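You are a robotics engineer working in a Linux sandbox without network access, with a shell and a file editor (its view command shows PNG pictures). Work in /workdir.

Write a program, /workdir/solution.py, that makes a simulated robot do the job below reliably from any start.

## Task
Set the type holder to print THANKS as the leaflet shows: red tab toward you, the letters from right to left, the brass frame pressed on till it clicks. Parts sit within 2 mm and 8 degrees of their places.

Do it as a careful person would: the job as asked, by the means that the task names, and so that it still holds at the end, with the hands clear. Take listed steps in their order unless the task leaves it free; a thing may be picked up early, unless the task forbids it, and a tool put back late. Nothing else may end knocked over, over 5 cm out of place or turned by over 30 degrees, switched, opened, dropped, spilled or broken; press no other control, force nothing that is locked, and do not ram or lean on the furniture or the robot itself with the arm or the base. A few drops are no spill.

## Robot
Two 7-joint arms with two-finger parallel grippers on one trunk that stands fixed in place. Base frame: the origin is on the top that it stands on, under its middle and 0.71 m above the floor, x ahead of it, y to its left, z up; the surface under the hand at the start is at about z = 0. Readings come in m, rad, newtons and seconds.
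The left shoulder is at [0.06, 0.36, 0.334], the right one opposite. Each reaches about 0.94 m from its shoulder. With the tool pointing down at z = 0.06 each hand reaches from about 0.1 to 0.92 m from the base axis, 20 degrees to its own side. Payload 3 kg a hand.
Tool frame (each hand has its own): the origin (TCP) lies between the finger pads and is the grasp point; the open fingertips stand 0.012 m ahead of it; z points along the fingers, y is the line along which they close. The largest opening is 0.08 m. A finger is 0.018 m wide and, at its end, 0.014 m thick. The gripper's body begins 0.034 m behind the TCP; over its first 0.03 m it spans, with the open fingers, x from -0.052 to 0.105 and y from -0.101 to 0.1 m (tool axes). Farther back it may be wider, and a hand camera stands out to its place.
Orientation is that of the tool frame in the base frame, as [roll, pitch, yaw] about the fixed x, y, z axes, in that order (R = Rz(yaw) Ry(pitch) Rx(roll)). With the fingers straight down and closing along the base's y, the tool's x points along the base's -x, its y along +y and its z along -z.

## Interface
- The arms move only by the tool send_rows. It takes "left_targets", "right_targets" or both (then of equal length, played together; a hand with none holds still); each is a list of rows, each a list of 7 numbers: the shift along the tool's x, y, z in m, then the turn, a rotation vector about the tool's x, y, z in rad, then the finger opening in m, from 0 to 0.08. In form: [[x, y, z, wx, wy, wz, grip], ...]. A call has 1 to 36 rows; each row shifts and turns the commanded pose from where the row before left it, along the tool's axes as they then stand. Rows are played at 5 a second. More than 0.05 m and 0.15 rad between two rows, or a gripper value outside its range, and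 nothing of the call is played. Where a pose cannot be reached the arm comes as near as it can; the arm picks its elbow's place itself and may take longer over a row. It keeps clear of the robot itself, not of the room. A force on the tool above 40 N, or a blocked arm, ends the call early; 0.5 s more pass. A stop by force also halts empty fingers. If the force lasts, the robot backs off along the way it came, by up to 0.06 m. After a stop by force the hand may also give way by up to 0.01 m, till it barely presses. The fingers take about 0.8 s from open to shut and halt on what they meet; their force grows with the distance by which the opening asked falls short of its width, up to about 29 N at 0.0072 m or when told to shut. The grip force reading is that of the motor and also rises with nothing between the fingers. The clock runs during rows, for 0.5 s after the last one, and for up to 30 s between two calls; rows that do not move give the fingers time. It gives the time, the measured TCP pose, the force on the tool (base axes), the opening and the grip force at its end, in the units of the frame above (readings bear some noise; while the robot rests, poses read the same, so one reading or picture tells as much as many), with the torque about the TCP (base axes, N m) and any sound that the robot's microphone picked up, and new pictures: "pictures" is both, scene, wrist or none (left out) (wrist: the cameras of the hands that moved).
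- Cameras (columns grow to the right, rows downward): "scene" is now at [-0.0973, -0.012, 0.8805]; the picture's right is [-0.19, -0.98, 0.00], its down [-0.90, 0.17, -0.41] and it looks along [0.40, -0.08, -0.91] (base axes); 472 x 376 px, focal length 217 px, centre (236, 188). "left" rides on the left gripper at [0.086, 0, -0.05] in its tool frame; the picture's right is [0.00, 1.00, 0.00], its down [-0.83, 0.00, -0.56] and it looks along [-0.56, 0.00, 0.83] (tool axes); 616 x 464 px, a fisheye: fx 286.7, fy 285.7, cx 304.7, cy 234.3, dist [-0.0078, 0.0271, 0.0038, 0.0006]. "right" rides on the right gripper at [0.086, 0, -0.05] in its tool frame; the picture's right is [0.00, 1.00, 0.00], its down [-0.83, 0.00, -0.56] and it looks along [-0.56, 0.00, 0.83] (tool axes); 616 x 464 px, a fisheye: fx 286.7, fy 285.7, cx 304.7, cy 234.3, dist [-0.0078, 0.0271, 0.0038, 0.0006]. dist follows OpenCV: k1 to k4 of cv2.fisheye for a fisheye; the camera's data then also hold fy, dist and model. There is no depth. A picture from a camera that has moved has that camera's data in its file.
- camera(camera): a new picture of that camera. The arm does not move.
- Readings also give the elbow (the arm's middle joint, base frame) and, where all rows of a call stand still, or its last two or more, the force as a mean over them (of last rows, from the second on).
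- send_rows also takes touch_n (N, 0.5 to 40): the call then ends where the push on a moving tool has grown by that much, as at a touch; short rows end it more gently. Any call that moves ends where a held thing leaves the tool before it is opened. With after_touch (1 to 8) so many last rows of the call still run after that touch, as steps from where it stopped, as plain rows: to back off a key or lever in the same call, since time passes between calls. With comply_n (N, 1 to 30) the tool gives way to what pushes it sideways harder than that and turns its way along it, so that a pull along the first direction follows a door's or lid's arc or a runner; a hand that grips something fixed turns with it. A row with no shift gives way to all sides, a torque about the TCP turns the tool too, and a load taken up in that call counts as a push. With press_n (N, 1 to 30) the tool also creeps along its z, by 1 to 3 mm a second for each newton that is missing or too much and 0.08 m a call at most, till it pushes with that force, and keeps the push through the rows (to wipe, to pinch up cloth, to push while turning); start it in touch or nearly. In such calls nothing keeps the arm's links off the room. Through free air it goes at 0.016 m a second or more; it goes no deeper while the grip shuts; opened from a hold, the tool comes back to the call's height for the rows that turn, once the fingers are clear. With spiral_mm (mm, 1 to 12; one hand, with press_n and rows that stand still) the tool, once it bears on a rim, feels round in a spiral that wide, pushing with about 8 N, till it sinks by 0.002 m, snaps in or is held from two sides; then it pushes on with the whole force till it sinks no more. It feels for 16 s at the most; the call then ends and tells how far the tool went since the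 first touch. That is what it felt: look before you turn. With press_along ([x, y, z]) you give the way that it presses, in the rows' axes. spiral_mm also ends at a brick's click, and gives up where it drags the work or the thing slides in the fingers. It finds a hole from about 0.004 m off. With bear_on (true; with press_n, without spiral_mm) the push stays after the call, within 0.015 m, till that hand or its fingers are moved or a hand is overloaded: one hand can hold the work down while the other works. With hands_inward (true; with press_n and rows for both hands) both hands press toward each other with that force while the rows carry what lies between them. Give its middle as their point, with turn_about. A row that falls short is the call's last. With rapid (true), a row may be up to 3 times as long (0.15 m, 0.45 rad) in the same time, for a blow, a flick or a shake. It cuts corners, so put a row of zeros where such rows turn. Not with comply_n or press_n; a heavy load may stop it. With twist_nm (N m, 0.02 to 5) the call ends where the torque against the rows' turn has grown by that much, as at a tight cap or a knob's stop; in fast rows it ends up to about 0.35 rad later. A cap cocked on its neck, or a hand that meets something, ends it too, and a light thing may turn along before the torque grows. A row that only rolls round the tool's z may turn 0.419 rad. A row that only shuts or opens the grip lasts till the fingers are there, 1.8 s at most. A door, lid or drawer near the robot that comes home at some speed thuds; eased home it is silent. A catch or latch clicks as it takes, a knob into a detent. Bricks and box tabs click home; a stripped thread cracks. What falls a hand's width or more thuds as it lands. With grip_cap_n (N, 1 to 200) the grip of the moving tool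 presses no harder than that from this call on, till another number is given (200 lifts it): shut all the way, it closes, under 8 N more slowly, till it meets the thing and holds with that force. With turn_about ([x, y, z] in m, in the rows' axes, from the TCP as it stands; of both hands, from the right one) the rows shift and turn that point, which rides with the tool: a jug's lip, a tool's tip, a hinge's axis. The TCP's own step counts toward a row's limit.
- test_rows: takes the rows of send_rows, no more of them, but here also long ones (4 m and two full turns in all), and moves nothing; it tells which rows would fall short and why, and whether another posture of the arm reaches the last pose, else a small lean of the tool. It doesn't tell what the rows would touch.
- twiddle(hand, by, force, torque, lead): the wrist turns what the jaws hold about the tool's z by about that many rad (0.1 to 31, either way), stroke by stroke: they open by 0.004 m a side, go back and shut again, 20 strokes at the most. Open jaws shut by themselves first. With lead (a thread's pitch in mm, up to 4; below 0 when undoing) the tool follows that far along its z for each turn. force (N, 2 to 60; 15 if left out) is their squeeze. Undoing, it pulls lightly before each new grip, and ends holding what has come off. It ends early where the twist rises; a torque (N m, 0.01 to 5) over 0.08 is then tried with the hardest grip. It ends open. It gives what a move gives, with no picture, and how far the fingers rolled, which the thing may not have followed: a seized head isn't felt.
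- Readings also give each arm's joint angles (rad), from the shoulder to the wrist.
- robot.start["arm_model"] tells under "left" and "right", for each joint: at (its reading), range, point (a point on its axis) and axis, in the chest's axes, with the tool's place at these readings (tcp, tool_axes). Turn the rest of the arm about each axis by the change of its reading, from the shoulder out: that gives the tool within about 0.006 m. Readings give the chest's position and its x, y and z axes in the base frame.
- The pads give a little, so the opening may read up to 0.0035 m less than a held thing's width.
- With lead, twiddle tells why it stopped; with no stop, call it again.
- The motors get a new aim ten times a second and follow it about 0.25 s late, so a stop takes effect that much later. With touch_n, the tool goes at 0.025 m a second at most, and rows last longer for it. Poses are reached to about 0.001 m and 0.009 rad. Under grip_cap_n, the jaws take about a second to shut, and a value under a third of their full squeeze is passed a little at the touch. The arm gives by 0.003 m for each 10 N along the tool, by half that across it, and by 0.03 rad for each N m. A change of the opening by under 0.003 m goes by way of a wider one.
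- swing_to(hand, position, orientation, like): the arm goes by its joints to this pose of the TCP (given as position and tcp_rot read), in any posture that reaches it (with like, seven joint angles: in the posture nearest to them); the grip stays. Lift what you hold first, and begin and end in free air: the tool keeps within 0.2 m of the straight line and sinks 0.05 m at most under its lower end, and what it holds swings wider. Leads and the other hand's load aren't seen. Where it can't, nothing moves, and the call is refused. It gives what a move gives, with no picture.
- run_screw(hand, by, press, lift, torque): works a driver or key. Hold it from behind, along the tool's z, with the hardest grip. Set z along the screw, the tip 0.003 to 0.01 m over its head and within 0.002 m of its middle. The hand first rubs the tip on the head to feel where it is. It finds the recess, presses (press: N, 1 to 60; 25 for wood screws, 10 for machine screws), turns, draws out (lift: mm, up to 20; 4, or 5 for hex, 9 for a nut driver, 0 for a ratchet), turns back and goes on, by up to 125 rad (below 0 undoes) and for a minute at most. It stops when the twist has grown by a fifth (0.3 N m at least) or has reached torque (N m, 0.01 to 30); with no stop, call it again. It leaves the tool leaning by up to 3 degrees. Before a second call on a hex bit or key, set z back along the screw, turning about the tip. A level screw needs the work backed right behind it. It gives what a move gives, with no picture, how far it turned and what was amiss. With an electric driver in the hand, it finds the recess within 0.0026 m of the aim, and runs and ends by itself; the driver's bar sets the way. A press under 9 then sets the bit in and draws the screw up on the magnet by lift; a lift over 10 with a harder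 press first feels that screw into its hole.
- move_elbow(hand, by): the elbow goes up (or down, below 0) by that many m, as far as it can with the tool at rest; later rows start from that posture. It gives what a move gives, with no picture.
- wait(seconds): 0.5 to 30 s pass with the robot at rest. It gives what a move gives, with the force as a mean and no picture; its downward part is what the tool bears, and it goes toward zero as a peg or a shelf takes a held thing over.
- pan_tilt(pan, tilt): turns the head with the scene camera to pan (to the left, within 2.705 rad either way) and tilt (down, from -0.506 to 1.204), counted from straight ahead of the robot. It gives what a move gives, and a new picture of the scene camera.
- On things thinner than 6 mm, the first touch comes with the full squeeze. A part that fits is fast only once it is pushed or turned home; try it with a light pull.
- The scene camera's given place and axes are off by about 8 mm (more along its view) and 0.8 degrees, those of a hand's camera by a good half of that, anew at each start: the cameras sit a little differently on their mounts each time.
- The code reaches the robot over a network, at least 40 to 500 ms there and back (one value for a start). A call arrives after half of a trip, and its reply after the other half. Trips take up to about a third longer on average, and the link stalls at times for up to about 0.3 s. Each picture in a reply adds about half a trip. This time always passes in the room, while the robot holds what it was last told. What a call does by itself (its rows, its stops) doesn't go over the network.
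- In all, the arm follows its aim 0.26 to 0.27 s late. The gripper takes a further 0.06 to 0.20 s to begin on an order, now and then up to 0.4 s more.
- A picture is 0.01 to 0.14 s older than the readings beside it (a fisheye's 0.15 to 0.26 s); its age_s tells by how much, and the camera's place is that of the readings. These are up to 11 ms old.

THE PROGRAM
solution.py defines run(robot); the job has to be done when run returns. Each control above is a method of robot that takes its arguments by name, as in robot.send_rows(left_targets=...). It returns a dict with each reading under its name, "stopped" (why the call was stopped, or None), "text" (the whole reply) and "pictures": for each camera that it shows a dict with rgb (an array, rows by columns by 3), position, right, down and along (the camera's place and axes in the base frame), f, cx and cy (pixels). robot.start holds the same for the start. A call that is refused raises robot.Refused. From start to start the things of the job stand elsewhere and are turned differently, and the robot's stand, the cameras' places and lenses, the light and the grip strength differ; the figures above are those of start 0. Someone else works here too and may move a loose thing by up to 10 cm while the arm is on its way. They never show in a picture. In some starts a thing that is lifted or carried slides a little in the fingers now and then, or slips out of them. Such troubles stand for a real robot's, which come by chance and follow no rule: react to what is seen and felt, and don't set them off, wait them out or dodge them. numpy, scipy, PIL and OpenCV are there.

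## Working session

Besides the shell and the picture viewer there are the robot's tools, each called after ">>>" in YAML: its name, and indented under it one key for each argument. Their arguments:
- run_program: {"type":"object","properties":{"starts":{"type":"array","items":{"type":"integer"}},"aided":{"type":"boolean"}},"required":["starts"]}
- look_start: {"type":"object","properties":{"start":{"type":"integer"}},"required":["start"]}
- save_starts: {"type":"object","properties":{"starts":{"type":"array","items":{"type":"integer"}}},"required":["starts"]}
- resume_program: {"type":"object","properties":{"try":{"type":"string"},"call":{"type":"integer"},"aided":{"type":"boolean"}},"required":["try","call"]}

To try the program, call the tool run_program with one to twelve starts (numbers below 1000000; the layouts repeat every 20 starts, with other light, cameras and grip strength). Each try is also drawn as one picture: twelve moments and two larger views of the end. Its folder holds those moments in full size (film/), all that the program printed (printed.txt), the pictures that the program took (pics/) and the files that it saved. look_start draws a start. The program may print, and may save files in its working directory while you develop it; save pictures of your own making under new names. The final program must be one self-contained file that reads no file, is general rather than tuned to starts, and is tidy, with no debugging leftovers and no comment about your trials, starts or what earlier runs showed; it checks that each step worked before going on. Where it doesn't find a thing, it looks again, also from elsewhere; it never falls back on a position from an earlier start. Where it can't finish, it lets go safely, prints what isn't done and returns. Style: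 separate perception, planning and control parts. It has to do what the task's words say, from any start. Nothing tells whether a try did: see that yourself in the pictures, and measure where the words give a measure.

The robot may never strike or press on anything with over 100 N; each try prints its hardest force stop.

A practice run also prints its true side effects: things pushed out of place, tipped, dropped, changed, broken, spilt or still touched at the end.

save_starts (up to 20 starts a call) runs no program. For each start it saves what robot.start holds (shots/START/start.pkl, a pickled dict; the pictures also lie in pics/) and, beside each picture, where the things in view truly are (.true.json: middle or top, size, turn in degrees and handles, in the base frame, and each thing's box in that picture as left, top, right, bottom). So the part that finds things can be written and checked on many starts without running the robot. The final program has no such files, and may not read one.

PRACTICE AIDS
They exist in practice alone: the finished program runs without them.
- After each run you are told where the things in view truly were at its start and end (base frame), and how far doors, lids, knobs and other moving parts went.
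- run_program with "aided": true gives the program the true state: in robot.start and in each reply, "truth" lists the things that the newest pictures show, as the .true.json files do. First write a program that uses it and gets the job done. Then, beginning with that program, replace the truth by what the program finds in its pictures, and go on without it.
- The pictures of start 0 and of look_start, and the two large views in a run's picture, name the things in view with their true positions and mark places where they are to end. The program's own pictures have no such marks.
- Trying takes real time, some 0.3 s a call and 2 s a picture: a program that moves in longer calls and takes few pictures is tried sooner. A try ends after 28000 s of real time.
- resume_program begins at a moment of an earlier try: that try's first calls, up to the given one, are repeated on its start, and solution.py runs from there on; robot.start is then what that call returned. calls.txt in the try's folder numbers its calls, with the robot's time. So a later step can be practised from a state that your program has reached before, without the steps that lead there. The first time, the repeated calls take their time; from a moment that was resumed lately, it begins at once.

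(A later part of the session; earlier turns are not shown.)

```bash
cd /workdir && cat src/a_geometry.py src/b_models.py src/c_views.py
```

```text
"""Set the type holder to print THANKS and press the brass frame on.

Parts of the program, in order: geometry, models of the things, perception,
planning, control, and the job itself. Poses are 4 x 4 matrices; lengths are in
metres and angles in radians.
"""
import contextlib
import functools
import itertools
from dataclasses import dataclass, field

import cv2
import numpy as np
from numpy.lib.stride_tricks import sliding_window_view
from scipy import ndimage
from scipy.linalg import block_diag
from scipy.spatial import cKDTree
from scipy.spatial.transform import Rotation

# =============================================================================
# Geometry
# =============================================================================
MM = 0.001
DEG = np.pi / 180
UP = np.array([0.0, 0.0, 1.0])
FINGERS_DOWN = np.diag([-1.0, 1.0, -1.0, 1.0])
inverse = np.linalg.inv


def pose(position=(0, 0, 0), axes=None):
    result = np.eye(4)
    result[:3, 3] = position
    if axes is not None:
        result[:3, :3] = axes
    return result


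def shift(x=0.0, y=0.0, z=0.0):
    return pose((x, y, z))


def turn(x=0.0, y=0.0, z=0.0):
    return pose(axes=Rotation.from_rotvec((x, y, z)).as_matrix())


def nudge(step):
    """The pose of a shift and a rotation vector, six numbers in all."""
    return shift(*step[:3]) @ turn(*step[3:])


def offset(start, end):
    """The six numbers with start @ nudge(numbers) == end."""
    relative = inverse(start) @ end
    return np.r_[relative[:3, 3], Rotation.from_matrix(relative[:3, :3]).as_rotvec()]


def transform(by, points):
    """Points moved by a pose; by a stack of poses, one set of points for each."""
    position = by[:3, 3] if by.ndim == 2 else by[:, None, :3, 3]
    return np.asarray(points) @ by[..., :3, :3].swapaxes(-1, -2) + position


def placed(like, position):
    return pose(position, like[:3, :3])


def unit(vectors):
    return vectors / (np.linalg.norm(vectors, axis=-1, keepdims=True) + 1e-12)


def wrap(angle):
    return (angle + np.pi) % (2 * np.pi) - np.pi


def distance(a, b):
    return float(np.linalg.norm(a[:3, 3] - b[:3, 3]))


def tilt_of(thing):
    return np.arccos(np.clip(thing[..., 2, 2], -1, 1))


def yaw_of(thing):
    """The turn about the vertical that is left once the tilt is taken out."""
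    return np.arctan2(thing[..., 1, 0] - thing[..., 0, 1], thing[..., 0, 0] + thing[..., 1, 1])


def raised(thing, by):
    return shift(z=by) @ thing


def tool_pose(position, yaw=0.0, pitch=0.0):
    """Fingers down; a positive pitch raises the camera's side of the hand."""
    return pose(position) @ turn(z=yaw) @ FINGERS_DOWN @ turn(y=pitch)


def box(x, y, z):
    """A box from its three ranges in mm; one number stands for a centred size."""
    ranges = [(-r / 2, r / 2) if np.isscalar(r) else r for r in (x, y, z)]
    return np.array(ranges, float).T * MM


def corners(solid):
    return np.array(list(itertools.product(*solid.T)))


def surface_points(solid, spacing):
    counts = np.ceil((solid[1] - solid[0]) / spacing).astype(int) + 1
    axes = [np.linspace(low, high, count) for low, high, count in zip(*solid, counts)]
    points = np.stack(np.meshgrid(*axes, indexing="ij"), -1).reshape(-1, 3)
    return points[(np.isclose(points, solid[0]) | np.isclose(points, solid[1])).any(1)]


def hidden_by(solids, points, eye):
    """Whether one of the boxes cuts the line from each point to the eye."""
    rays = eye - points
    rays = np.where(np.abs(rays) < 1e-9, 1e-9, rays)[:, None]
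    first = (solids[:, 0] - points[:, None]) / rays
    second = (solids[:, 1] - points[:, None]) / rays
    enters = np.minimum(first, second).max(2)
    leaves = np.maximum(first, second).min(2)
    return ((enters < leaves) & (leaves > 0) & (enters < 1)).any(1)


def gap_to(solids, points):
    """The distance from each point to the nearest of the boxes."""
    outside = np.maximum(solids[:, 0] - points[:, None], points[:, None] - solids[:, 1])
    return np.linalg.norm(np.maximum(outside, 0), axis=2).min(1)


# =============================================================================
# Models of the things
# =============================================================================
WORD = "THANKS"
HALF_TURN_LETTERS = ("H", "N", "S")
STROKE_WIDTH = 2.7 * MM
# Centre lines of the mirrored letters as seen from above, as x, y, x, y ... in mm.
STROKES = {
    "T": [(-5.7, 6.8, 5.7, 6.8), (0, 6.8, 0, -6.8)],
    "H": [(-5.7, 6.8, -5.7, -6.8), (5.7, 6.8, 5.7, -6.8), (-5.7, 0, 5.7, 0)],
    "A": [(-5.7, -6.8, 0, 6.8, 5.7, -6.8), (-3.9, -2.7, 3.9, -2.7)],
    "N": [(-5.7, 6.8, -5.7, -6.8, 5.7, 6.8, 5.7, -6.8)],
    "K": [(5.7, 6.8, 5.7, -6.8), (5.7, -1.6, -4.8, 6.8), (1.8, 1.2, -5.7, -6.8)],
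    "S": [(-5.1, 4.9, -2.9, 6.4, -0.4, 6.8, 3.3, 6.1, 5.2, 4.1, 4.0, 1.4,
           -4.0, -1.4, -5.2, -4.1, -3.3, -6.1, 0.4, -6.8, 2.9, -6.4, 5.1, -4.9)],
    "E": [(-5.7, 6.8, 5.7, 6.8, 5.7, -6.8, -5.7, -6.8), (5.7, 0, -3.4, 0)],
    "L": [(5.7, 6.8, 5.7, -6.8, -5.7, -6.8)],
}
LETTER_LEVEL = 15 * MM
POCKET_PITCH = 23.4
POCKET_DEPTH = 12 * MM
BOARD_HEIGHT = 12 * MM
HOLDER_HEIGHT = 22 * MM


@dataclass
class Edges:
    """Points on a thing's edges, with the way each edge runs and faces."""

    points: np.ndarray
    along: np.ndarray
    outward: np.ndarray

    def __getitem__(self, chosen):
        return Edges(self.points[chosen], self.along[chosen], self.outward[chosen])

    def __add__(self, other):
        return Edges(*(np.vstack(pair) for pair in zip(vars(self).values(), vars(other).values())))


def edges_of(solids, spacing):
    """The edges of the union of boxes, leaving out joints within a flat face."""
    found = []
    for solid, axis in itertools.product(solids, range(3)):
        along, first, second = np.roll(np.eye(3), -axis, axis=0)
        length = solid[1, axis] - solid[0, axis]
        count = int(round(length / spacing))
        quadrants = np.array([a * first + b * second for a in (-1, 1) for b in (-1, 1)])
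        for corner in corners(solid)[corners(solid)[:, axis] == solid[0, axis]]:
            for index in range(count):
                point = corner + along * length * (index + 0.5) / count
                filled = gap_to(solids, point + 1e-5 * quadrants) == 0
                if filled.sum() in (1, 3):
                    found.append([point, along, unit(-quadrants[filled].sum(0))])
    return Edges(*np.array(found).swapaxes(0, 1))


def stroke_segments(letter):
    lines = [np.reshape(line, (-1, 2)) * MM for line in STROKES[letter]]
    return np.vstack([np.stack([line[:-1], line[1:]], 1) for line in lines])


def gap_to_strokes(letter, points):
    starts, ends = stroke_segments(letter).swapaxes(0, 1)
    spans, relative = ends - starts, points[..., None, :2] - starts
    share = np.clip((relative * spans).sum(-1) / (spans ** 2).sum(-1), 0, 1)
    return np.linalg.norm(relative - share[..., None] * spans, axis=-1).min(-1) - STROKE_WIDTH / 2


def letter_edges(letter):
    found = []
    for start, end in stroke_segments(letter):
        along = np.r_[unit(end - start), 0]
        shares = np.linspace(0, 1, 1 + int(round(np.linalg.norm(end - start) / (1.5 * MM))))
        for share, side in itertools.product(shares, (-1, 1)):
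            outward = side * np.cross(UP, along)
            middle = np.r_[start + share * (end - start), LETTER_LEVEL]
            found.append([middle + outward * STROKE_WIDTH / 2, along, outward])
    edges = Edges(*np.array(found).swapaxes(0, 1))
    return edges[gap_to_strokes(letter, edges.points + MM * edges.outward) > 0.9 * MM]


@dataclass(eq=False)
class Shape:
    """A kind of thing: its boxes, and the edges by which it is seen."""

    name: str
    solids: np.ndarray
    edges: Edges = None

    def __post_init__(self):
        self.solids = np.array(self.solids)
        self.corners = np.vstack([corners(solid) for solid in self.solids])
        self.skin = np.vstack([surface_points(solid, 1.4 * MM) for solid in self.solids])
        if self.edges is None:
            self.edges = edges_of(self.solids, 4 * MM)


def make_block():
    """Foot, neck and letter; the origin is the middle of the foot's top."""
    wood = np.array([box(19.8, 25.8, (-12, -0.4)), box(19.8, 19.8, (-0.4, 13.1))])
    plate = edges_of(np.array([box(19, 19, (13, 14))]), 3 * MM)
    return Shape("block", [*wood, box(13, 15, (13, 16))],
                 edges_of(wood, 3 * MM) + plate[plate.points[:, 2] > 13.9 * MM])


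def make_holder():
    """The origin is the middle of the top; x runs toward the first letter."""
    body = np.array([box(160, 48, (-22, 0))])
    edges = edges_of(body, 5 * MM)
    for index in range(len(WORD)):
        hollow = box(20.7, 26.8, (-12, 0)) + pocket(index)[:3, 3]
        rim = edges_of(hollow[None], 4 * MM)
        edges += Edges(rim.points, rim.along, -rim.outward)
    return Shape("holder", [*body, box(30, (-34, -24), (-22, -16))],
                 edges[edges.points[:, 2] == 0])


def make_frame():
    """The origin is the middle of the top."""
    body = np.array([box(166, 54, (-14.5, 0))])
    window = edges_of(np.array([box(138.8, 21.8, (-2.5, 0))]), 4 * MM)
    window = window[window.points[:, 2] == 0]
    return Shape("frame", body,
                 edges_of(body, 5 * MM) + Edges(window.points, window.along, -window.outward))


def make_board():
    body = np.array([box(260, 290, (-12, 0))])
    return Shape("board", body, edges_of(body, 8 * MM))


def pocket(index):
    """The pose of a seated block in the holder's frame."""
    return shift(x=((len(WORD) - 1) / 2 - index) * POCKET_PITCH * MM)


BLOCK, HOLDER, FRAME, BOARD = make_block(), make_holder(), make_frame(), make_board()
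LETTER_EDGES = {letter: letter_edges(letter) for letter in STROKES}
WOOD_SPOTS = np.vstack([surface_points(solid, 20 * MM) for solid in
                        (box(20, 14, (-8, -4)), box(10, 26, (-8, -4)), box(10, 14, (-12, -12)),
                         box(20, 10, (3, 8)), box(10, 20, (4, 9)))])
LETTER_SPOTS = surface_points(box(10, 12, (16, 16)), 4 * MM)
FRAME_SEAT = shift(z=2.5 * MM)


@dataclass(eq=False)
class Thing:
    shape: Shape
    pose: np.ndarray
    letter: str = None

    @property
    def position(self):
        return self.pose[:3, 3]

    @property
    def bottom(self):
        return transform(self.pose, self.shape.corners)[:, 2].min()

    @property
    def skin(self):
        return transform(self.pose, self.shape.skin)

    def at(self, new_pose):
        return Thing(self.shape, new_pose, self.letter)

    def gap_to(self, points):
        return gap_to(self.shape.solids, transform(inverse(self.pose), points))

    def hides(self, points, eye):
        inward = inverse(self.pose)
        shrunk = self.shape.solids + np.array([[0.1 * MM], [-0.1 * MM]])
        return hidden_by(shrunk, transform(inward, points), transform(inward, eye))


def finger_solids(gap):
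    half = gap / MM / 2
    one = np.array([box(18, (half, half + 14), (-5, 12)),
                    box(19, (half + 3, half + 21), (-12, -5)),
                    box(21, (half + 9, half + 27), (-34, -12))])
    return np.vstack([one, np.sort(one * (1, -1, 1), axis=1)])


HAND_SOLIDS = np.array([box(42, 202, (-44, -34)), box(64, 202, (-100, -44)),
                        box((-52, -30), 44, (-75, -42)), box((30, 97), 50, (-70, -40)),
                        box((97, 107), 50, (-70, -48))])
WRIST_SOLIDS = np.array([box(110, 110, (-150, -100)), box(190, 190, (-300, -150))])


# =============================================================================
# Perception: pictures
# =============================================================================
def ramp(values, zero, one):
    return np.clip((values - zero) / (one - zero), 0, 1)


def sample(image, pixels, how=cv2.INTER_LINEAR):
    """The image's values at an array of pixels of any shape; zero outside of it."""
    flat = np.asarray(pixels, np.float32).reshape(-1, 2)
    rows = np.pad(flat, ((0, 256 - len(flat) % 256), (0, 0))).reshape(-1, 256, 2)
    values = cv2.remap(image, rows, None, how).reshape(-1, *image.shape[2:])
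    return values[:len(flat)].reshape(pixels.shape[:-1] + image.shape[2:])


def camera_pose(picture):
    left, _, right = np.linalg.svd(np.c_[picture["right"], picture["down"], picture["along"]])
    return pose(picture["position"], left @ right)


RED, WOOD, BRASS, DARK = range(4)


def colour_cues(rgb):
    """How red, wooden, brassy and dark grey each pixel is against the table's grey."""
    logs = np.log(cv2.GaussianBlur(rgb.astype(np.float32), (0, 0), 0.6) + 4)
    tones = np.dstack([logs[..., 0] - logs[..., 1], logs[..., 1] - logs[..., 2], logs[..., 1]])
    bright = tones[::4, ::4].reshape(-1, 3)
    bright = bright[bright[:, 2] > np.percentile(bright[:, 2], 35)]
    grey = np.array([0.0, 0.02, 0.0])
    for radius in (0.2, 0.14, 0.08):
        near = np.hypot(*(bright - grey)[:, :2].T) < radius
        grey = np.median(bright[near], 0) if near.any() else grey
    red, yellow, light = np.moveaxis(tones - grey.astype(np.float32), 2, 0)
    brass = ramp(yellow, 0.45, 0.62) * ramp(red, 0.55, 0.42)
    return np.dstack([
        ramp(red - 0.7 * np.maximum(yellow, 0), 0.1, 0.7),
        ramp(red, 0.04, 0.15) * ramp(yellow, 0.08, 0.22) * ramp(red, 0.55, 0.4) * (1 - brass),
        brass,
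        ramp(light, -0.2, -0.5) * ramp(np.hypot(red, yellow), 0.25, 0.12)])


class Lens:
    """A hand's fisheye camera; mount is its pose in the tool's frame."""

    def __init__(self, picture, tool):
        self.focal = np.array([picture["f"], picture["fy"]])
        self.centre = np.array([picture["cx"], picture["cy"]])
        self.distortion = np.array(picture["dist"], float)
        self.size = picture["rgb"].shape[1::-1]
        self.given_mount = self.mount = inverse(tool) @ camera_pose(picture)
        self.calibrated = False

    def project(self, points):
        radius = np.hypot(points[..., 0], points[..., 1]) + 1e-12
        angle = np.arctan2(radius, points[..., 2])
        bent = angle * np.polyval([*self.distortion[::-1], 1], angle ** 2)
        return points[..., :2] * (bent / radius)[..., None] * self.focal + self.centre

    def derivative(self, points):
        """How each point's pixel moves with the point: n x 3 x 2."""
        step = 0.01 * MM
        moved = self.project(points[:, None] + step * np.eye(3))
        return (moved - self.project(points)[:, None]) / step

    def open_part(self, gap):
        """The pixels that show the room and not the gripper or the lens's rim."""
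        coarse = 4
        columns, rows = (np.arange(0, length, coarse) + (coarse - 1) / 2 for length in self.size)
        bent = (np.dstack(np.meshgrid(columns, rows)) - self.centre) / self.focal
        angles = np.linspace(0, np.pi / 2, 90)
        table = angles * np.polyval([*self.distortion[::-1], 1], angles ** 2)
        angle = np.interp(np.linalg.norm(bent, axis=2), table, angles)
        rays = np.dstack([unit(bent) * np.sin(angle)[..., None], np.cos(angle)]).reshape(-1, 3)
        padding = (1.5 if self.calibrated else 4) * MM * np.array([[-1], [1]])
        solids = np.vstack([finger_solids(gap), HAND_SOLIDS[:2]]) + padding
        hidden = hidden_by(solids, transform(self.mount, rays), self.mount[:3, 3])
        shown = ~hidden.reshape(angle.shape) & (angle < 63 * DEG)
        shown = cv2.resize(shown.astype(np.float32), self.size, interpolation=cv2.INTER_NEAREST)
        return cv2.erode(shown, np.ones((7, 7)), borderValue=0)


class View:
    """A picture from a hand's camera, with the tool's pose as it was taken."""

    def __init__(self, lens, rgb, tool, gap):
        self.lens, self.tool, self.gap = lens, tool, gap
        self.rgb = rgb.astype(np.float32)
        self.cues = colour_cues(rgb)
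        self.update()

    def update(self):
        """To be called when the lens's mount has been corrected."""
        self.shown = self.lens.open_part(self.gap)

    @property
    def camera(self):
        return self.tool @ self.lens.mount

    @property
    def eye(self):
        return self.camera[:3, 3]

    def project(self, points):
        return self.lens.project(transform(inverse(self.camera), points))

    def sees(self, points, others=()):
        seen = sample(self.shown, self.project(points)) > 0.5
        for other in others:
            seen &= ~other.hides(points, self.eye)
        return seen

    def pixels_of(self, grid, height):
        """The pixel of each cell of a level grid."""
        return grid.refine(self.project(grid.knots(height)))


class Grid:
    """Square cells on a level plane; rows run along x and columns along y."""

    KNOT = 7

    def __init__(self, middle, half_size, cell):
        self.cell = cell
        self.shape = tuple(2 * np.round(np.broadcast_to(half_size, 2) / cell).astype(int) + 1)
        self.origin = np.array(middle[:2]) - (np.array(self.shape) - 1) / 2 * cell

    def index(self, points):
        return np.round((points[..., :2] - self.origin) / self.cell).astype(int)

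    def place(self, index, height=0.0):
        level = self.origin + np.asarray(index) * self.cell
        return np.concatenate([level, np.zeros_like(level[..., :1]) + height], -1)

    def cells(self, height=0.0):
        return self.place(np.moveaxis(np.indices(self.shape), 0, -1), height)

    def highest(self, points):
        """The height of the highest of the points in each cell."""
        heights, index = np.zeros(self.shape, np.float32), self.index(points)
        inside = self.holds(index)
        np.maximum.at(heights, tuple(index[inside].T), points[inside, 2])
        return heights

    def read(self, layer, points):
        index = np.clip(self.index(points), 0, np.array(self.shape) - 1)
        return layer[index[..., 0], index[..., 1]]

    def grown(self, layer, radius):
        size = 2 * int(round(radius / self.cell)) + 1
        shape = cv2.MORPH_RECT if size <= 3 else cv2.MORPH_ELLIPSE
        return cv2.dilate(layer, cv2.getStructuringElement(shape, (size, size)))

    def holds(self, index):
        return ((index >= 0) & (index < self.shape)).all(-1)

    def knots(self, height):
        counts = np.array(self.shape) // self.KNOT + 2
        return self.place(np.moveaxis(np.indices(counts), 0, -1) * self.KNOT, height)

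    def refine(self, at_knots):
        """Values at the knots, interpolated for every cell."""
        fine = cv2.resize(at_knots.astype(np.float32), None, fx=self.KNOT, fy=self.KNOT)
        skip = self.KNOT // 2
        return np.ascontiguousarray(fine[skip:skip + self.shape[0], skip:skip + self.shape[1]])


def mean_cues(views, grid, height):
    """The colour cues on a level plane, as a mean over the views that show it."""
    total, count = 0, 0
    for view in views:
        pixels = view.pixels_of(grid, height)
        shown = sample(view.shown, pixels)[..., None]
        total, count = total + shown * sample(view.cues, pixels), count + shown
    return total / np.maximum(count, 1)
```

```bash
cd /workdir && cat src/d_fitting.py src/e_search.py src/f_stereo.py src/g_blocks.py
```

```text
# =============================================================================
# Perception: fitting a model's edges to pictures
# =============================================================================
EDGE_CONTRAST = 0.035
PIXEL_NOISE = 1.5


def spread(level, height, tilt, yaw):
    """How far off a pose may be, in mm and degrees along the base's axes."""
    return np.r_[np.array([level, level, height]) * MM, np.array([tilt, tilt, yaw]) * DEG]


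LOOSE, RESTING = spread(10, 10, 20, 20), spread(10, 0.1, 0.05, 10)


def moved(thing_pose, step):
    """The pose shifted along and turned about the base's axes, about its own origin."""
    return placed(turn(*step[3:]) @ thing_pose, thing_pose[:3, 3] + step[:3])


def visible_edges(thing, view, others=()):
    """The edges that the view shows, in the thing's own frame."""
    edges = thing.shape.edges
    edges = edges[~thing.hides(transform(thing.pose, edges.points), view.eye)]
    eye = transform(inverse(thing.pose), view.eye)
    if thing.shape is BLOCK and thing.letter and unit(eye - LETTER_LEVEL * UP)[2] > 0.45:
        # The outline of a raised letter is its foot on the near side, its top on the far.
        raised = LETTER_EDGES[thing.letter]
        lift = -MM * np.tanh(8 * raised.outward @ unit(eye))
        edges += Edges(raised.points + lift[:, None] * UP, raised.along, raised.outward)
    return edges[view.sees(transform(thing.pose, edges.points), others)]


def edge_offsets(view, pixels, normals, reach, darker):
    """How far along its normal the picture's edge lies from each pixel, and its contrast."""
    steps = np.arange(-reach - 1, reach + 1.01, 0.5)
    line = pixels[:, None] + steps[:, None] * normals[:, None]
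    aside = 1.2 * (normals[:, ::-1] * (1, -1))[:, None]
    profile = sum(sample(view.rgb, line + k * aside, cv2.INTER_CUBIC) for k in (-1, 0, 1)) / 3
    change = profile[:, 2:] - profile[:, :-2]
    strength = np.linalg.norm(change, axis=2) * ~(darker[:, None] & (change.sum(2) > 0))
    steps, rows = steps[1:-1], np.arange(len(pixels))
    peaks = (strength[:, 1:-1] >= strength[:, :-2]) & (strength[:, 1:-1] >= strength[:, 2:])
    favoured = strength[:, 1:-1] * peaks * np.exp(-(steps[1:-1] / reach) ** 2)
    best = favoured.argmax(1) + 1
    before, peak, after = (strength[rows, best + k] for k in (-1, 0, 1))
    fraction = 0.5 * (before - after) / np.minimum(before - 2 * peak + after, -1e-6)
    brightness = np.linalg.norm(profile[rows, best + 1], axis=1) + 40
    return steps[best] + 0.5 * np.clip(fraction, -0.5, 0.5), peak * favoured.any(1) / brightness


class Matches:
    """Where a view shows the edges of a thing, searched near where they should be."""

    def __init__(self, thing, view, reach, others=()):
        edges = visible_edges(thing, view, others)
        seen_from = inverse(view.camera) @ thing.pose
        points = transform(seen_from, edges.points)
        rates = view.lens.derivative(points)
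        along, outward = (np.einsum("ni,nij->nj", way @ seen_from[:3, :3].T, rates)
                          for way in (edges.along, edges.outward * (1, 1, 0)))
        normals = unit(along[:, ::-1] * (1, -1))
        self.normals = np.where((normals * outward).sum(1, keepdims=True) < 0, -normals, normals)
        self.view, self.points = view, edges.points
        self.offsets = self.contrast = np.zeros(len(points))
        pixels = view.lens.project(points)
        pocket_rim = (np.abs(edges.points[:, :2]) < (75 * MM, 20 * MM)).all(1)
        darker = pocket_rim & (thing.shape is HOLDER)
        for other in others if darker.any() else ():
            darker &= other.gap_to(transform(thing.pose, edges.points)) > 2 * MM
        if len(points):
            self.offsets, self.contrast = edge_offsets(view, pixels, self.normals, reach, darker)
        self.targets = pixels + self.offsets[:, None] * self.normals

    def equations(self, thing_pose, tolerance):
        """Weighted misses in pixels, and their rates with the thing's and the camera's pose."""
        camera = self.view.camera
        world = transform(thing_pose, self.points)
        local = transform(inverse(camera), world)
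        misses = ((self.targets - self.view.lens.project(local)) * self.normals).sum(1)
        rate = np.einsum("nij,nj->ni", self.view.lens.derivative(local), self.normals)
        world_rate = rate @ camera[:3, :3].T
        rates = np.c_[world_rate, np.cross(world - thing_pose[:3, 3], world_rate),
                      -rate, -np.cross(local, rate)]
        trust = ramp(self.contrast, 0.5 * EDGE_CONTRAST, 3 * EDGE_CONTRAST)
        weights = np.sqrt(trust / (1 + (misses / tolerance) ** 2)) / PIXEL_NOISE
        return misses * weights, rates * weights[:, None]


def solve(thing_pose, matches, tolerance, anchor, prior, lens=None):
    """The pose that best meets the matches; with a lens, its mount is corrected too."""
    for _ in range(3):
        misses, rates = zip(*(match.equations(thing_pose, tolerance) for match in matches))
        misses, rates = np.concatenate(misses), np.vstack(rates)
        back = np.r_[anchor[:3, 3] - thing_pose[:3, 3],
                     Rotation.from_matrix(anchor[:3, :3] @ thing_pose[:3, :3].T).as_rotvec()]
        holds = prior if prior.ndim == 2 else np.diag(1 / prior)
        if lens:
            back = np.r_[back, offset(lens.mount, lens.given_mount)]
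            holds = block_diag(holds, np.diag(1 / spread(5, 6, 0.7, 0.7)))
        step = np.linalg.lstsq(np.vstack([rates[:, :len(back)], holds]),
                               np.r_[misses, holds @ back], rcond=None)[0]
        thing_pose = moved(thing_pose, step[:6])
        if lens:
            lens.mount = lens.mount @ nudge(step[6:])
    return thing_pose


def fit(thing, views, prior=LOOSE, others=(), reaches=(4, 3, 2, 2), anchor=None):
    """The thing, moved till its edges lie on those in the pictures."""
    anchor = thing.pose if anchor is None else anchor
    for reach in reaches:
        matches = [Matches(thing, view, reach, others) for view in views]
        thing = thing.at(solve(thing.pose, matches, reach / 4, anchor, prior))
    return thing


def agreement(thing, views, others=()):
    """The share of the thing's edges that the pictures show where they should be."""
    matches = [Matches(thing, view, 2, others) for view in views]
    hits = np.concatenate([ramp(match.contrast, 0.5 * EDGE_CONTRAST, 1.5 * EDGE_CONTRAST)
                           * ramp(np.abs(match.offsets), 1.5, 0.6) for match in matches])
    return hits.sum() / max(len(hits), 40)


# =============================================================================
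# Perception: searching for things
# =============================================================================
# Level regions (x, y in mm) of each large thing: the cue that they should show, its weight,
# the outer box and the inner box that is left out.
COLOUR_PATTERNS = {
    "holder": [(DARK, 1.0, (156, 44), (140, 24)), (DARK, -0.6, (190, 78), (170, 58)),
               (RED, 0.7, (28, (-35, -25)), None)],
    "frame": [(BRASS, 1.0, (164, 52), (140, 23)), (BRASS, -0.5, (130, 14), None),
              (BRASS, -1.0, (196, 84), (176, 64))],
    "board": [(WOOD, 1.0, (256, 286), (200, 230)), (WOOD, -1.0, (300, 330), (266, 296))],
}


def match_colours(shape, cues, grid, height, count=1):
    """The level poses at which the cues look most like the shape."""
    reach = np.linalg.norm(shape.corners[:, :2], axis=1).max() + 30 * MM
    cells = Grid((0, 0), reach, grid.cell).cells()

    def inside(points, sizes):
        solid = box(*sizes, 1)
        return ((points >= solid[0]) & (points <= solid[1])).all(-1)

    best, best_yaw = np.full(grid.shape, -np.inf), np.zeros(grid.shape)
    for yaw in np.arange(0, 360 if shape is HOLDER else 180, 4) * DEG:
        points, kernels = transform(turn(z=-yaw), cells), {}
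        for cue, weight, outer, inner in COLOUR_PATTERNS[shape.name]:
            region = inside(points, outer) & ~(inside(points, inner) if inner else np.False_)
            kernels[cue] = kernels.get(cue, 0) + weight * region / region.sum()
        score = sum(cv2.filter2D(cues[..., cue], -1, kernel, borderType=cv2.BORDER_CONSTANT)
                    for cue, kernel in kernels.items())
        best_yaw, best = np.where(score > best, yaw, best_yaw), np.maximum(score, best)
    peaks = np.argwhere((best == ndimage.maximum_filter(best, int(0.08 / grid.cell))) & (best > 0.3))
    peaks = sorted(map(tuple, peaks), key=lambda peak: -best[peak])[:count]
    return [pose(grid.place(peak, height)) @ turn(z=best_yaw[peak]) for peak in peaks]


def edge_field(image):
    """Each cell's edge as a complex number: strength up to 1, and twice its direction."""
    image = cv2.GaussianBlur(image, (0, 0), 0.7)
    change = (cv2.Sobel(image, -1, 1, 0) * 1j + cv2.Sobel(image, -1, 0, 1)) / 8
    squared = (change ** 2).sum(2) / (np.linalg.norm(image, axis=2) + 40) ** 2
    return -squared / (np.abs(squared) + EDGE_CONTRAST ** 2)


class Patch:
    """What a view shows round a point, laid on the level plane through that point."""

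    def __init__(self, view, centre, radius, span, cell):
        self.eye, self.centre = view.eye, centre
        self.lean = (centre - self.eye)[:2] / (self.eye[2] - centre[2])
        self.steps = int(np.ceil(span / cell))
        self.grid = Grid(centre, radius * (1 + np.abs(self.lean)) + span + 4 * cell, cell)
        pixels = view.pixels_of(self.grid, centre[2])
        shown, cues = sample(view.shown, pixels), sample(view.cues, pixels)
        edges = edge_field(sample(view.rgb, pixels, cv2.INTER_CUBIC))
        layers = np.stack([edges, cues[..., WOOD] + cues[..., BRASS] - 1, cues[..., RED]]) * shown
        self.windows = sliding_window_view(layers.astype(np.complex64),
                                           (2 * self.steps + 1,) * 2, axis=(1, 2))

    def lay(self, points):
        rays = points - self.eye
        return (self.eye + rays * (self.centre[2] - self.eye[2]) / rays[:, 2:])[:, :2]

    def gather(self, layer, points, weights):
        index = np.clip(self.grid.index(self.lay(points)) - self.steps,
                        0, np.array(self.windows.shape[1:3]) - 1)
        return np.tensordot(weights.astype(np.complex64), self.windows[layer, index[:, 0], index[:, 1]], 1).real

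    def scores(self, thing):
        """How well the thing meets the patch, for each level shift."""
        edges = thing.shape.edges
        points = transform(thing.pose, edges.points)
        seen = ~thing.hides(points, self.eye)
        points, along = points[seen], edges.along[seen] @ thing.pose[:3, :3].T
        run = (self.lay(points + MM * along) - self.lay(points)) @ (1, 1j)
        score = self.gather(0, points, np.conj(run ** 2) / (np.abs(run) + 1e-9)) / np.abs(run).sum()
        if thing.shape is BLOCK:
            for layer, weight, spots in ((1, 0.6, WOOD_SPOTS), (2, 0.5, LETTER_SPOTS)):
                points = transform(thing.pose, spots)
                points = points[~thing.hides(points, self.eye)]
                score += self.gather(layer, points, np.full(len(points), weight / len(spots)))
        return score


def sweep(shape, turns, centre, views, span, lifts=(0,), cell=1.25 * MM):
    """The best place near centre for each of the turns: (score, thing), best first."""
    radius = np.linalg.norm(shape.corners, axis=1).max()
    slack = np.abs(lifts).max()
    patches = [Patch(view, centre, radius, span + slack, cell) for view in views]
    steps = int(span / cell)
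    starts = [[np.clip(np.round(lift * patch.lean / cell).astype(int) + patch.steps - steps,
                       0, 2 * (patch.steps - steps)) for patch in patches] for lift in lifts]
    results = []
    for turned in turns:
        thing = Thing(shape, placed(turned, centre))
        maps = [patch.scores(thing) for patch in patches]
        total = np.array([sum(scores[i:i + 2 * steps + 1, j:j + 2 * steps + 1]
                              for scores, (i, j) in zip(maps, row)) for row in starts])
        total[np.add(lifts, thing.bottom) < -3 * MM] = -np.inf
        level, i, j = np.unravel_index(total.argmax(), total.shape)
        step = shift((i - steps) * cell, (j - steps) * cell, lifts[level])
        results.append((total[level, i, j] / len(views), thing.at(step @ thing.pose)))
    return sorted(results, key=lambda result: -result[0])


def snap(thing, views, span=12 * MM, yaws=(0,), lifts=(0,)):
    """The thing at the place nearby where its edges are met best."""
    turns = [turn(z=yaw * DEG) @ thing.pose for yaw in yaws]
    return thing.at(sweep(thing.shape, turns, thing.position, views, span, lifts)[0][1].pose)


def showing(thing, views, share=0.6):
    points = transform(thing.pose, thing.shape.edges.points)
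    return [view for view in views if view.sees(points).mean() > share]


def calibrate(lens, holder, views, others=()):
    """Correct the camera's mount from views of the holder; gives the holder's true pose."""
    usable = showing(holder, views, 0.4)
    holder = snap(holder, usable, yaws=range(-4, 5, 2))
    guesses = [snap(holder, [view]) for view in usable]
    anchor, prior = holder.pose, LOOSE
    for stage, reach in enumerate((3, 4, 3, 2, 2, 2, 2)):
        matches = [Matches(guess, view, reach, others) for guess, view in zip(guesses, usable)]
        holder = holder.at(solve(holder.pose, matches, reach / 4 if stage else 10, anchor, prior, lens))
        guesses = [holder] * len(usable)
        on_board = raised(holder.pose, BOARD_HEIGHT + HOLDER_HEIGHT - holder.position[2])
        if stage == 3 and distance(on_board, holder.pose) < 3 * MM and tilt_of(holder.pose) < DEG:
            anchor, prior = on_board, spread(10, 0.05, 20, 20)
    lens.calibrated = True
    for view in views:
        view.update()
    return holder


def find_large(shape, views, grid, height):
    """The holder, the frame or the board, found anywhere on the grid."""
    found = []
    for guess in match_colours(shape, mean_cues(views, grid, height), grid, height, 2):
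        thing = Thing(shape, guess)
        usable = showing(thing, views, 0.3)
        if usable:
            lifts = (0,) if shape is BOARD else np.arange(-15, 16, 3) * MM
            thing = snap(thing, usable, 8 * MM, range(-4, 5, 2), lifts)
            prior = RESTING if shape is BOARD else LOOSE
            thing = fit(thing, usable, prior, reaches=(5, 5, 4, 3, 2, 2))
            found.append((agreement(thing, usable), thing))
    score, thing = max(found, key=lambda pair: pair[0], default=(0, None))
    return thing if score > 0.4 else None


# =============================================================================
# Perception: heights from several views
# =============================================================================
def fine_detail(view):
    """The picture's brightness without its soft shadows, and where it is shown."""
    light = np.log(view.rgb @ np.float32([0.25, 0.35, 0.4]) + 30)
    detail = cv2.GaussianBlur(light, (0, 0), 0.6) - cv2.GaussianBlur(light, (0, 0), 2.5)
    return np.dstack([detail, cv2.erode(view.shown, np.ones((5, 5)))])


def shared_edges(views, details, grid, height):
    """For each cell of a level plane, how well the views agree on an edge there."""
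    total = energy = count = 0
    for view, detail in zip(views, details):
        light, shown = cv2.split(sample(detail, view.pixels_of(grid, height)))
        slope = np.stack([cv2.Sobel(light, -1, 1, 0), cv2.Sobel(light, -1, 0, 1)]) / 8
        slope *= shown / (cv2.magnitude(*slope) + 0.02)
        total, energy, count = total + slope, energy + (slope ** 2).sum(0), count + shown
    shared = ((total ** 2).sum(0) - energy) / np.maximum(count * (count - 1), 1)
    shared, energy = (cv2.GaussianBlur(layer, (0, 0), 1.2)
                      for layer in (shared, energy / np.maximum(count, 1)))
    return shared / (energy + 0.06) - 1.2 / np.maximum(count, 1) ** 1.5


def edge_points(views, grid, heights):
    """Points in the room at which the views agree on an edge, and their colour cues."""
    details = [fine_detail(view) for view in views]
    scores = np.array([shared_edges(views, details, grid, height) for height in heights])
    peaks = (scores > 0.4) & (scores == ndimage.maximum_filter1d(scores, 5, axis=0))
    level, *index = np.nonzero(peaks)
    beside = np.max([scores[(np.clip(level + k, 0, len(heights) - 1), *index)] for k in (-3, 3)], 0)
    points, scores = grid.place(np.transpose(index), heights[level][:, None]), scores[peaks]

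    # A pixel shows one point only: keep those that are the best along most of their rays.
    wins = votes = cues = 0
    for view in views:
        pixels = view.project(points)
        seen = sample(view.shown, pixels) > 0.5
        columns, rows = np.clip(np.round(pixels).astype(int), 0, np.array(view.lens.size) - 1).T
        best = np.zeros(view.shown.shape, np.float32)
        np.maximum.at(best, (rows, columns), scores)
        best = cv2.dilate(best, np.ones((3, 3)))
        wins, votes = wins + seen * (scores > best[rows, columns] - 0.12), votes + seen
        cues = cues + seen[:, None] * view.cues[rows, columns]
    kept = (wins > 0.55 * votes) & (scores > beside + 0.2)
    return points[kept], cues[kept] / votes[kept, None]


# =============================================================================
# Perception: letter blocks
# =============================================================================
def turns_of(tilts, ways, yaw_step, yaw_range=360):
    """Turns of a block: tipped by each tilt about each level way of its own, then yawed."""
    return [turn(z=yaw * DEG) @ turn(*(tilt * DEG * np.array([np.cos(way * DEG), np.sin(way * DEG)])))
            for tilt in tilts for way in ways for yaw in range(0, yaw_range, yaw_step)]


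UPRIGHT_TURNS = turns_of([0], [0], 10, 180)
RESTING_TURNS = (UPRIGHT_TURNS + turns_of([90], [90], 10) + turns_of([103], [0], 10)
                 + turns_of([180], [0], 10, 180) + turns_of([30], [0, 45, 90, 135], 20))
OTHER_TURNS = turns_of([45, 65, 90, 120, 150], [0, 45, 90, 135], 20)
SMALL_TURNS = [turn(*(np.array(angles) * DEG)) for angles in itertools.product((-9, 0, 9), repeat=3)]
FACE = Grid((0, 0), 9 * MM, 0.75 * MM).cells(LETTER_LEVEL)
FACE_PRINTS = {(letter, quarter): np.rot90(ramp(gap_to_strokes(letter, FACE), 1.2 * MM, -0.6 * MM), quarter)
               for letter in STROKES for quarter in range(4)}


def read_letter(block, views, others=()):
    """The block with its letter, turned to suit it, and how sure that is (None if unseen)."""
    points = transform(block.pose, FACE)
    total = weights = 0
    for view in views:
        eye = transform(inverse(block.pose), view.eye) - LETTER_LEVEL * UP
        if unit(eye)[2] > 0.4:
            seen = view.sees(points.reshape(-1, 3), others).reshape(FACE.shape[:2])
            weight = seen * (unit(eye)[2] ** 3 / (eye @ eye))
            total = total + weight * sample(view.cues[..., RED].copy(), view.project(points))
            weights = weights + weight
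    if np.mean(weights > 0) < 0.8:
        return block, None
    red = (total / (weights + 1e-9))[weights > 0]
    scores = {key: unit(red - red.mean()) @ unit(face[weights > 0] - face[weights > 0].mean())
              for key, face in FACE_PRINTS.items()}
    letter, quarter = max(scores, key=scores.get)
    score = scores[letter, quarter] * ramp(red.std(), 0.05, 0.15)
    # The face of a lying block is often partly covered, which makes one letter look like another.
    if score < (0.65 if tilt_of(block.pose) < 55 * DEG else 0.86):
        return Thing(BLOCK, block.pose), score
    return Thing(BLOCK, block.pose @ turn(z=quarter * np.pi / 2), letter), score


def block_score(block, views, others=()):
    """How well edges and colours of the pictures bear the block out, up to 1."""
    points = transform(block.pose, WOOD_SPOTS)
    cues = np.vstack([sample(view.cues, view.project(points[view.sees(points, [block, *others])]))
                      for view in views])
    wooden = np.minimum(cues[:, WOOD] + cues[:, BRASS], 1).sum() / max(len(cues), 1)
    return agreement(block, views, others) * ramp(wooden, 0.3, 0.9)


def refine_block(block, views, others=(), prior=LOOSE):
    """(score, block) with the edges fitted and the letter read where it shows."""
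    block = fit(block, views, prior, others, (3, 2, 2))
    block, sureness = read_letter(block, views, others)
    block = fit(block, views, prior, others, (3, 2, 2))
    block, sureness = read_letter(block, views, others)
    factor = 0.9 if sureness is None else 0.6 + 0.4 * ramp(sureness, 0.3, 0.85)
    return block_score(block, views, others) * factor, block


def nearest_views(point, views, count):
    around = point + corners(box(24, 24, 20))
    usable = [view for view in views if view.sees(around).mean() > 0.8]
    return sorted(usable, key=lambda view: np.linalg.norm(view.eye - point))[:count]


def find_block(near, views, others=(), span=12 * MM):
    """(score, block) for the block that best explains the pictures near a point."""
    views = nearest_views(near, views, 6)
    best = (0, None)
    if len(views) < 2:
        return best
    lifts = np.arange(-12, 12.1, 2.5) * MM
    for turns, count, enough in ((UPRIGHT_TURNS, 1, 0.6), (RESTING_TURNS, 5, 0.6), (OTHER_TURNS, 4, 0)):
        tried = []
        for _, guess in sweep(BLOCK, turns, near, views, span, lifts):
            if len(tried) < count and all(turn_between(guess, other) > 25 * DEG for other in tried):
                tried.append(guess)
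        for guess in tried:
            closer = [small @ guess.pose for small in SMALL_TURNS]
            guess = sweep(BLOCK, closer, guess.position, views, 3 * MM, lifts[3:-3])[0][1]
            best = max(best, refine_block(guess, views, others), key=lambda pair: pair[0])
        if best[0] > enough and (turns is not UPRIGHT_TURNS or best[1].letter):
            break
    return best


def turn_between(first, second):
    """The angle between two things that look the same after a half turn."""
    return min(np.linalg.norm(offset(first.pose, second.pose @ turn(z=half))[3:]) for half in (0, np.pi))


def block_seeds(points, cues, views, grid, taken):
    """Places that may hold a block, likeliest first: raised warm edges, or wood off the board.

    taken holds the heights of what is known already.
    """
    warm = (cues[:, RED] + cues[:, WOOD] > 0.35) & (points[:, 2] > 15 * MM) & (points[:, 2] < 70 * MM)
    top = grid.highest(points[warm])
    wood = (mean_cues(views, grid, 12 * MM)[..., WOOD] > 0.7) & (grid.grown(taken, 4 * MM) == 0)
    raised, heights, wood = (cv2.GaussianBlur(layer.astype(np.float32), (0, 0), 7 * MM / grid.cell)
                             for layer in (top > 0, top, wood))
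    strength = raised + 0.5 * wood
    peaks = (strength == ndimage.maximum_filter(strength, int(16 * MM / grid.cell))) & (strength > 0.06)
    level = np.where(raised > 0.03, heights / (raised + 1e-9) - 10 * MM, 0)
    order = sorted(map(tuple, np.argwhere(peaks)), key=lambda peak: -strength[peak])
    return [grid.place(peak, max(level[peak], 13 * MM)) for peak in order]
```

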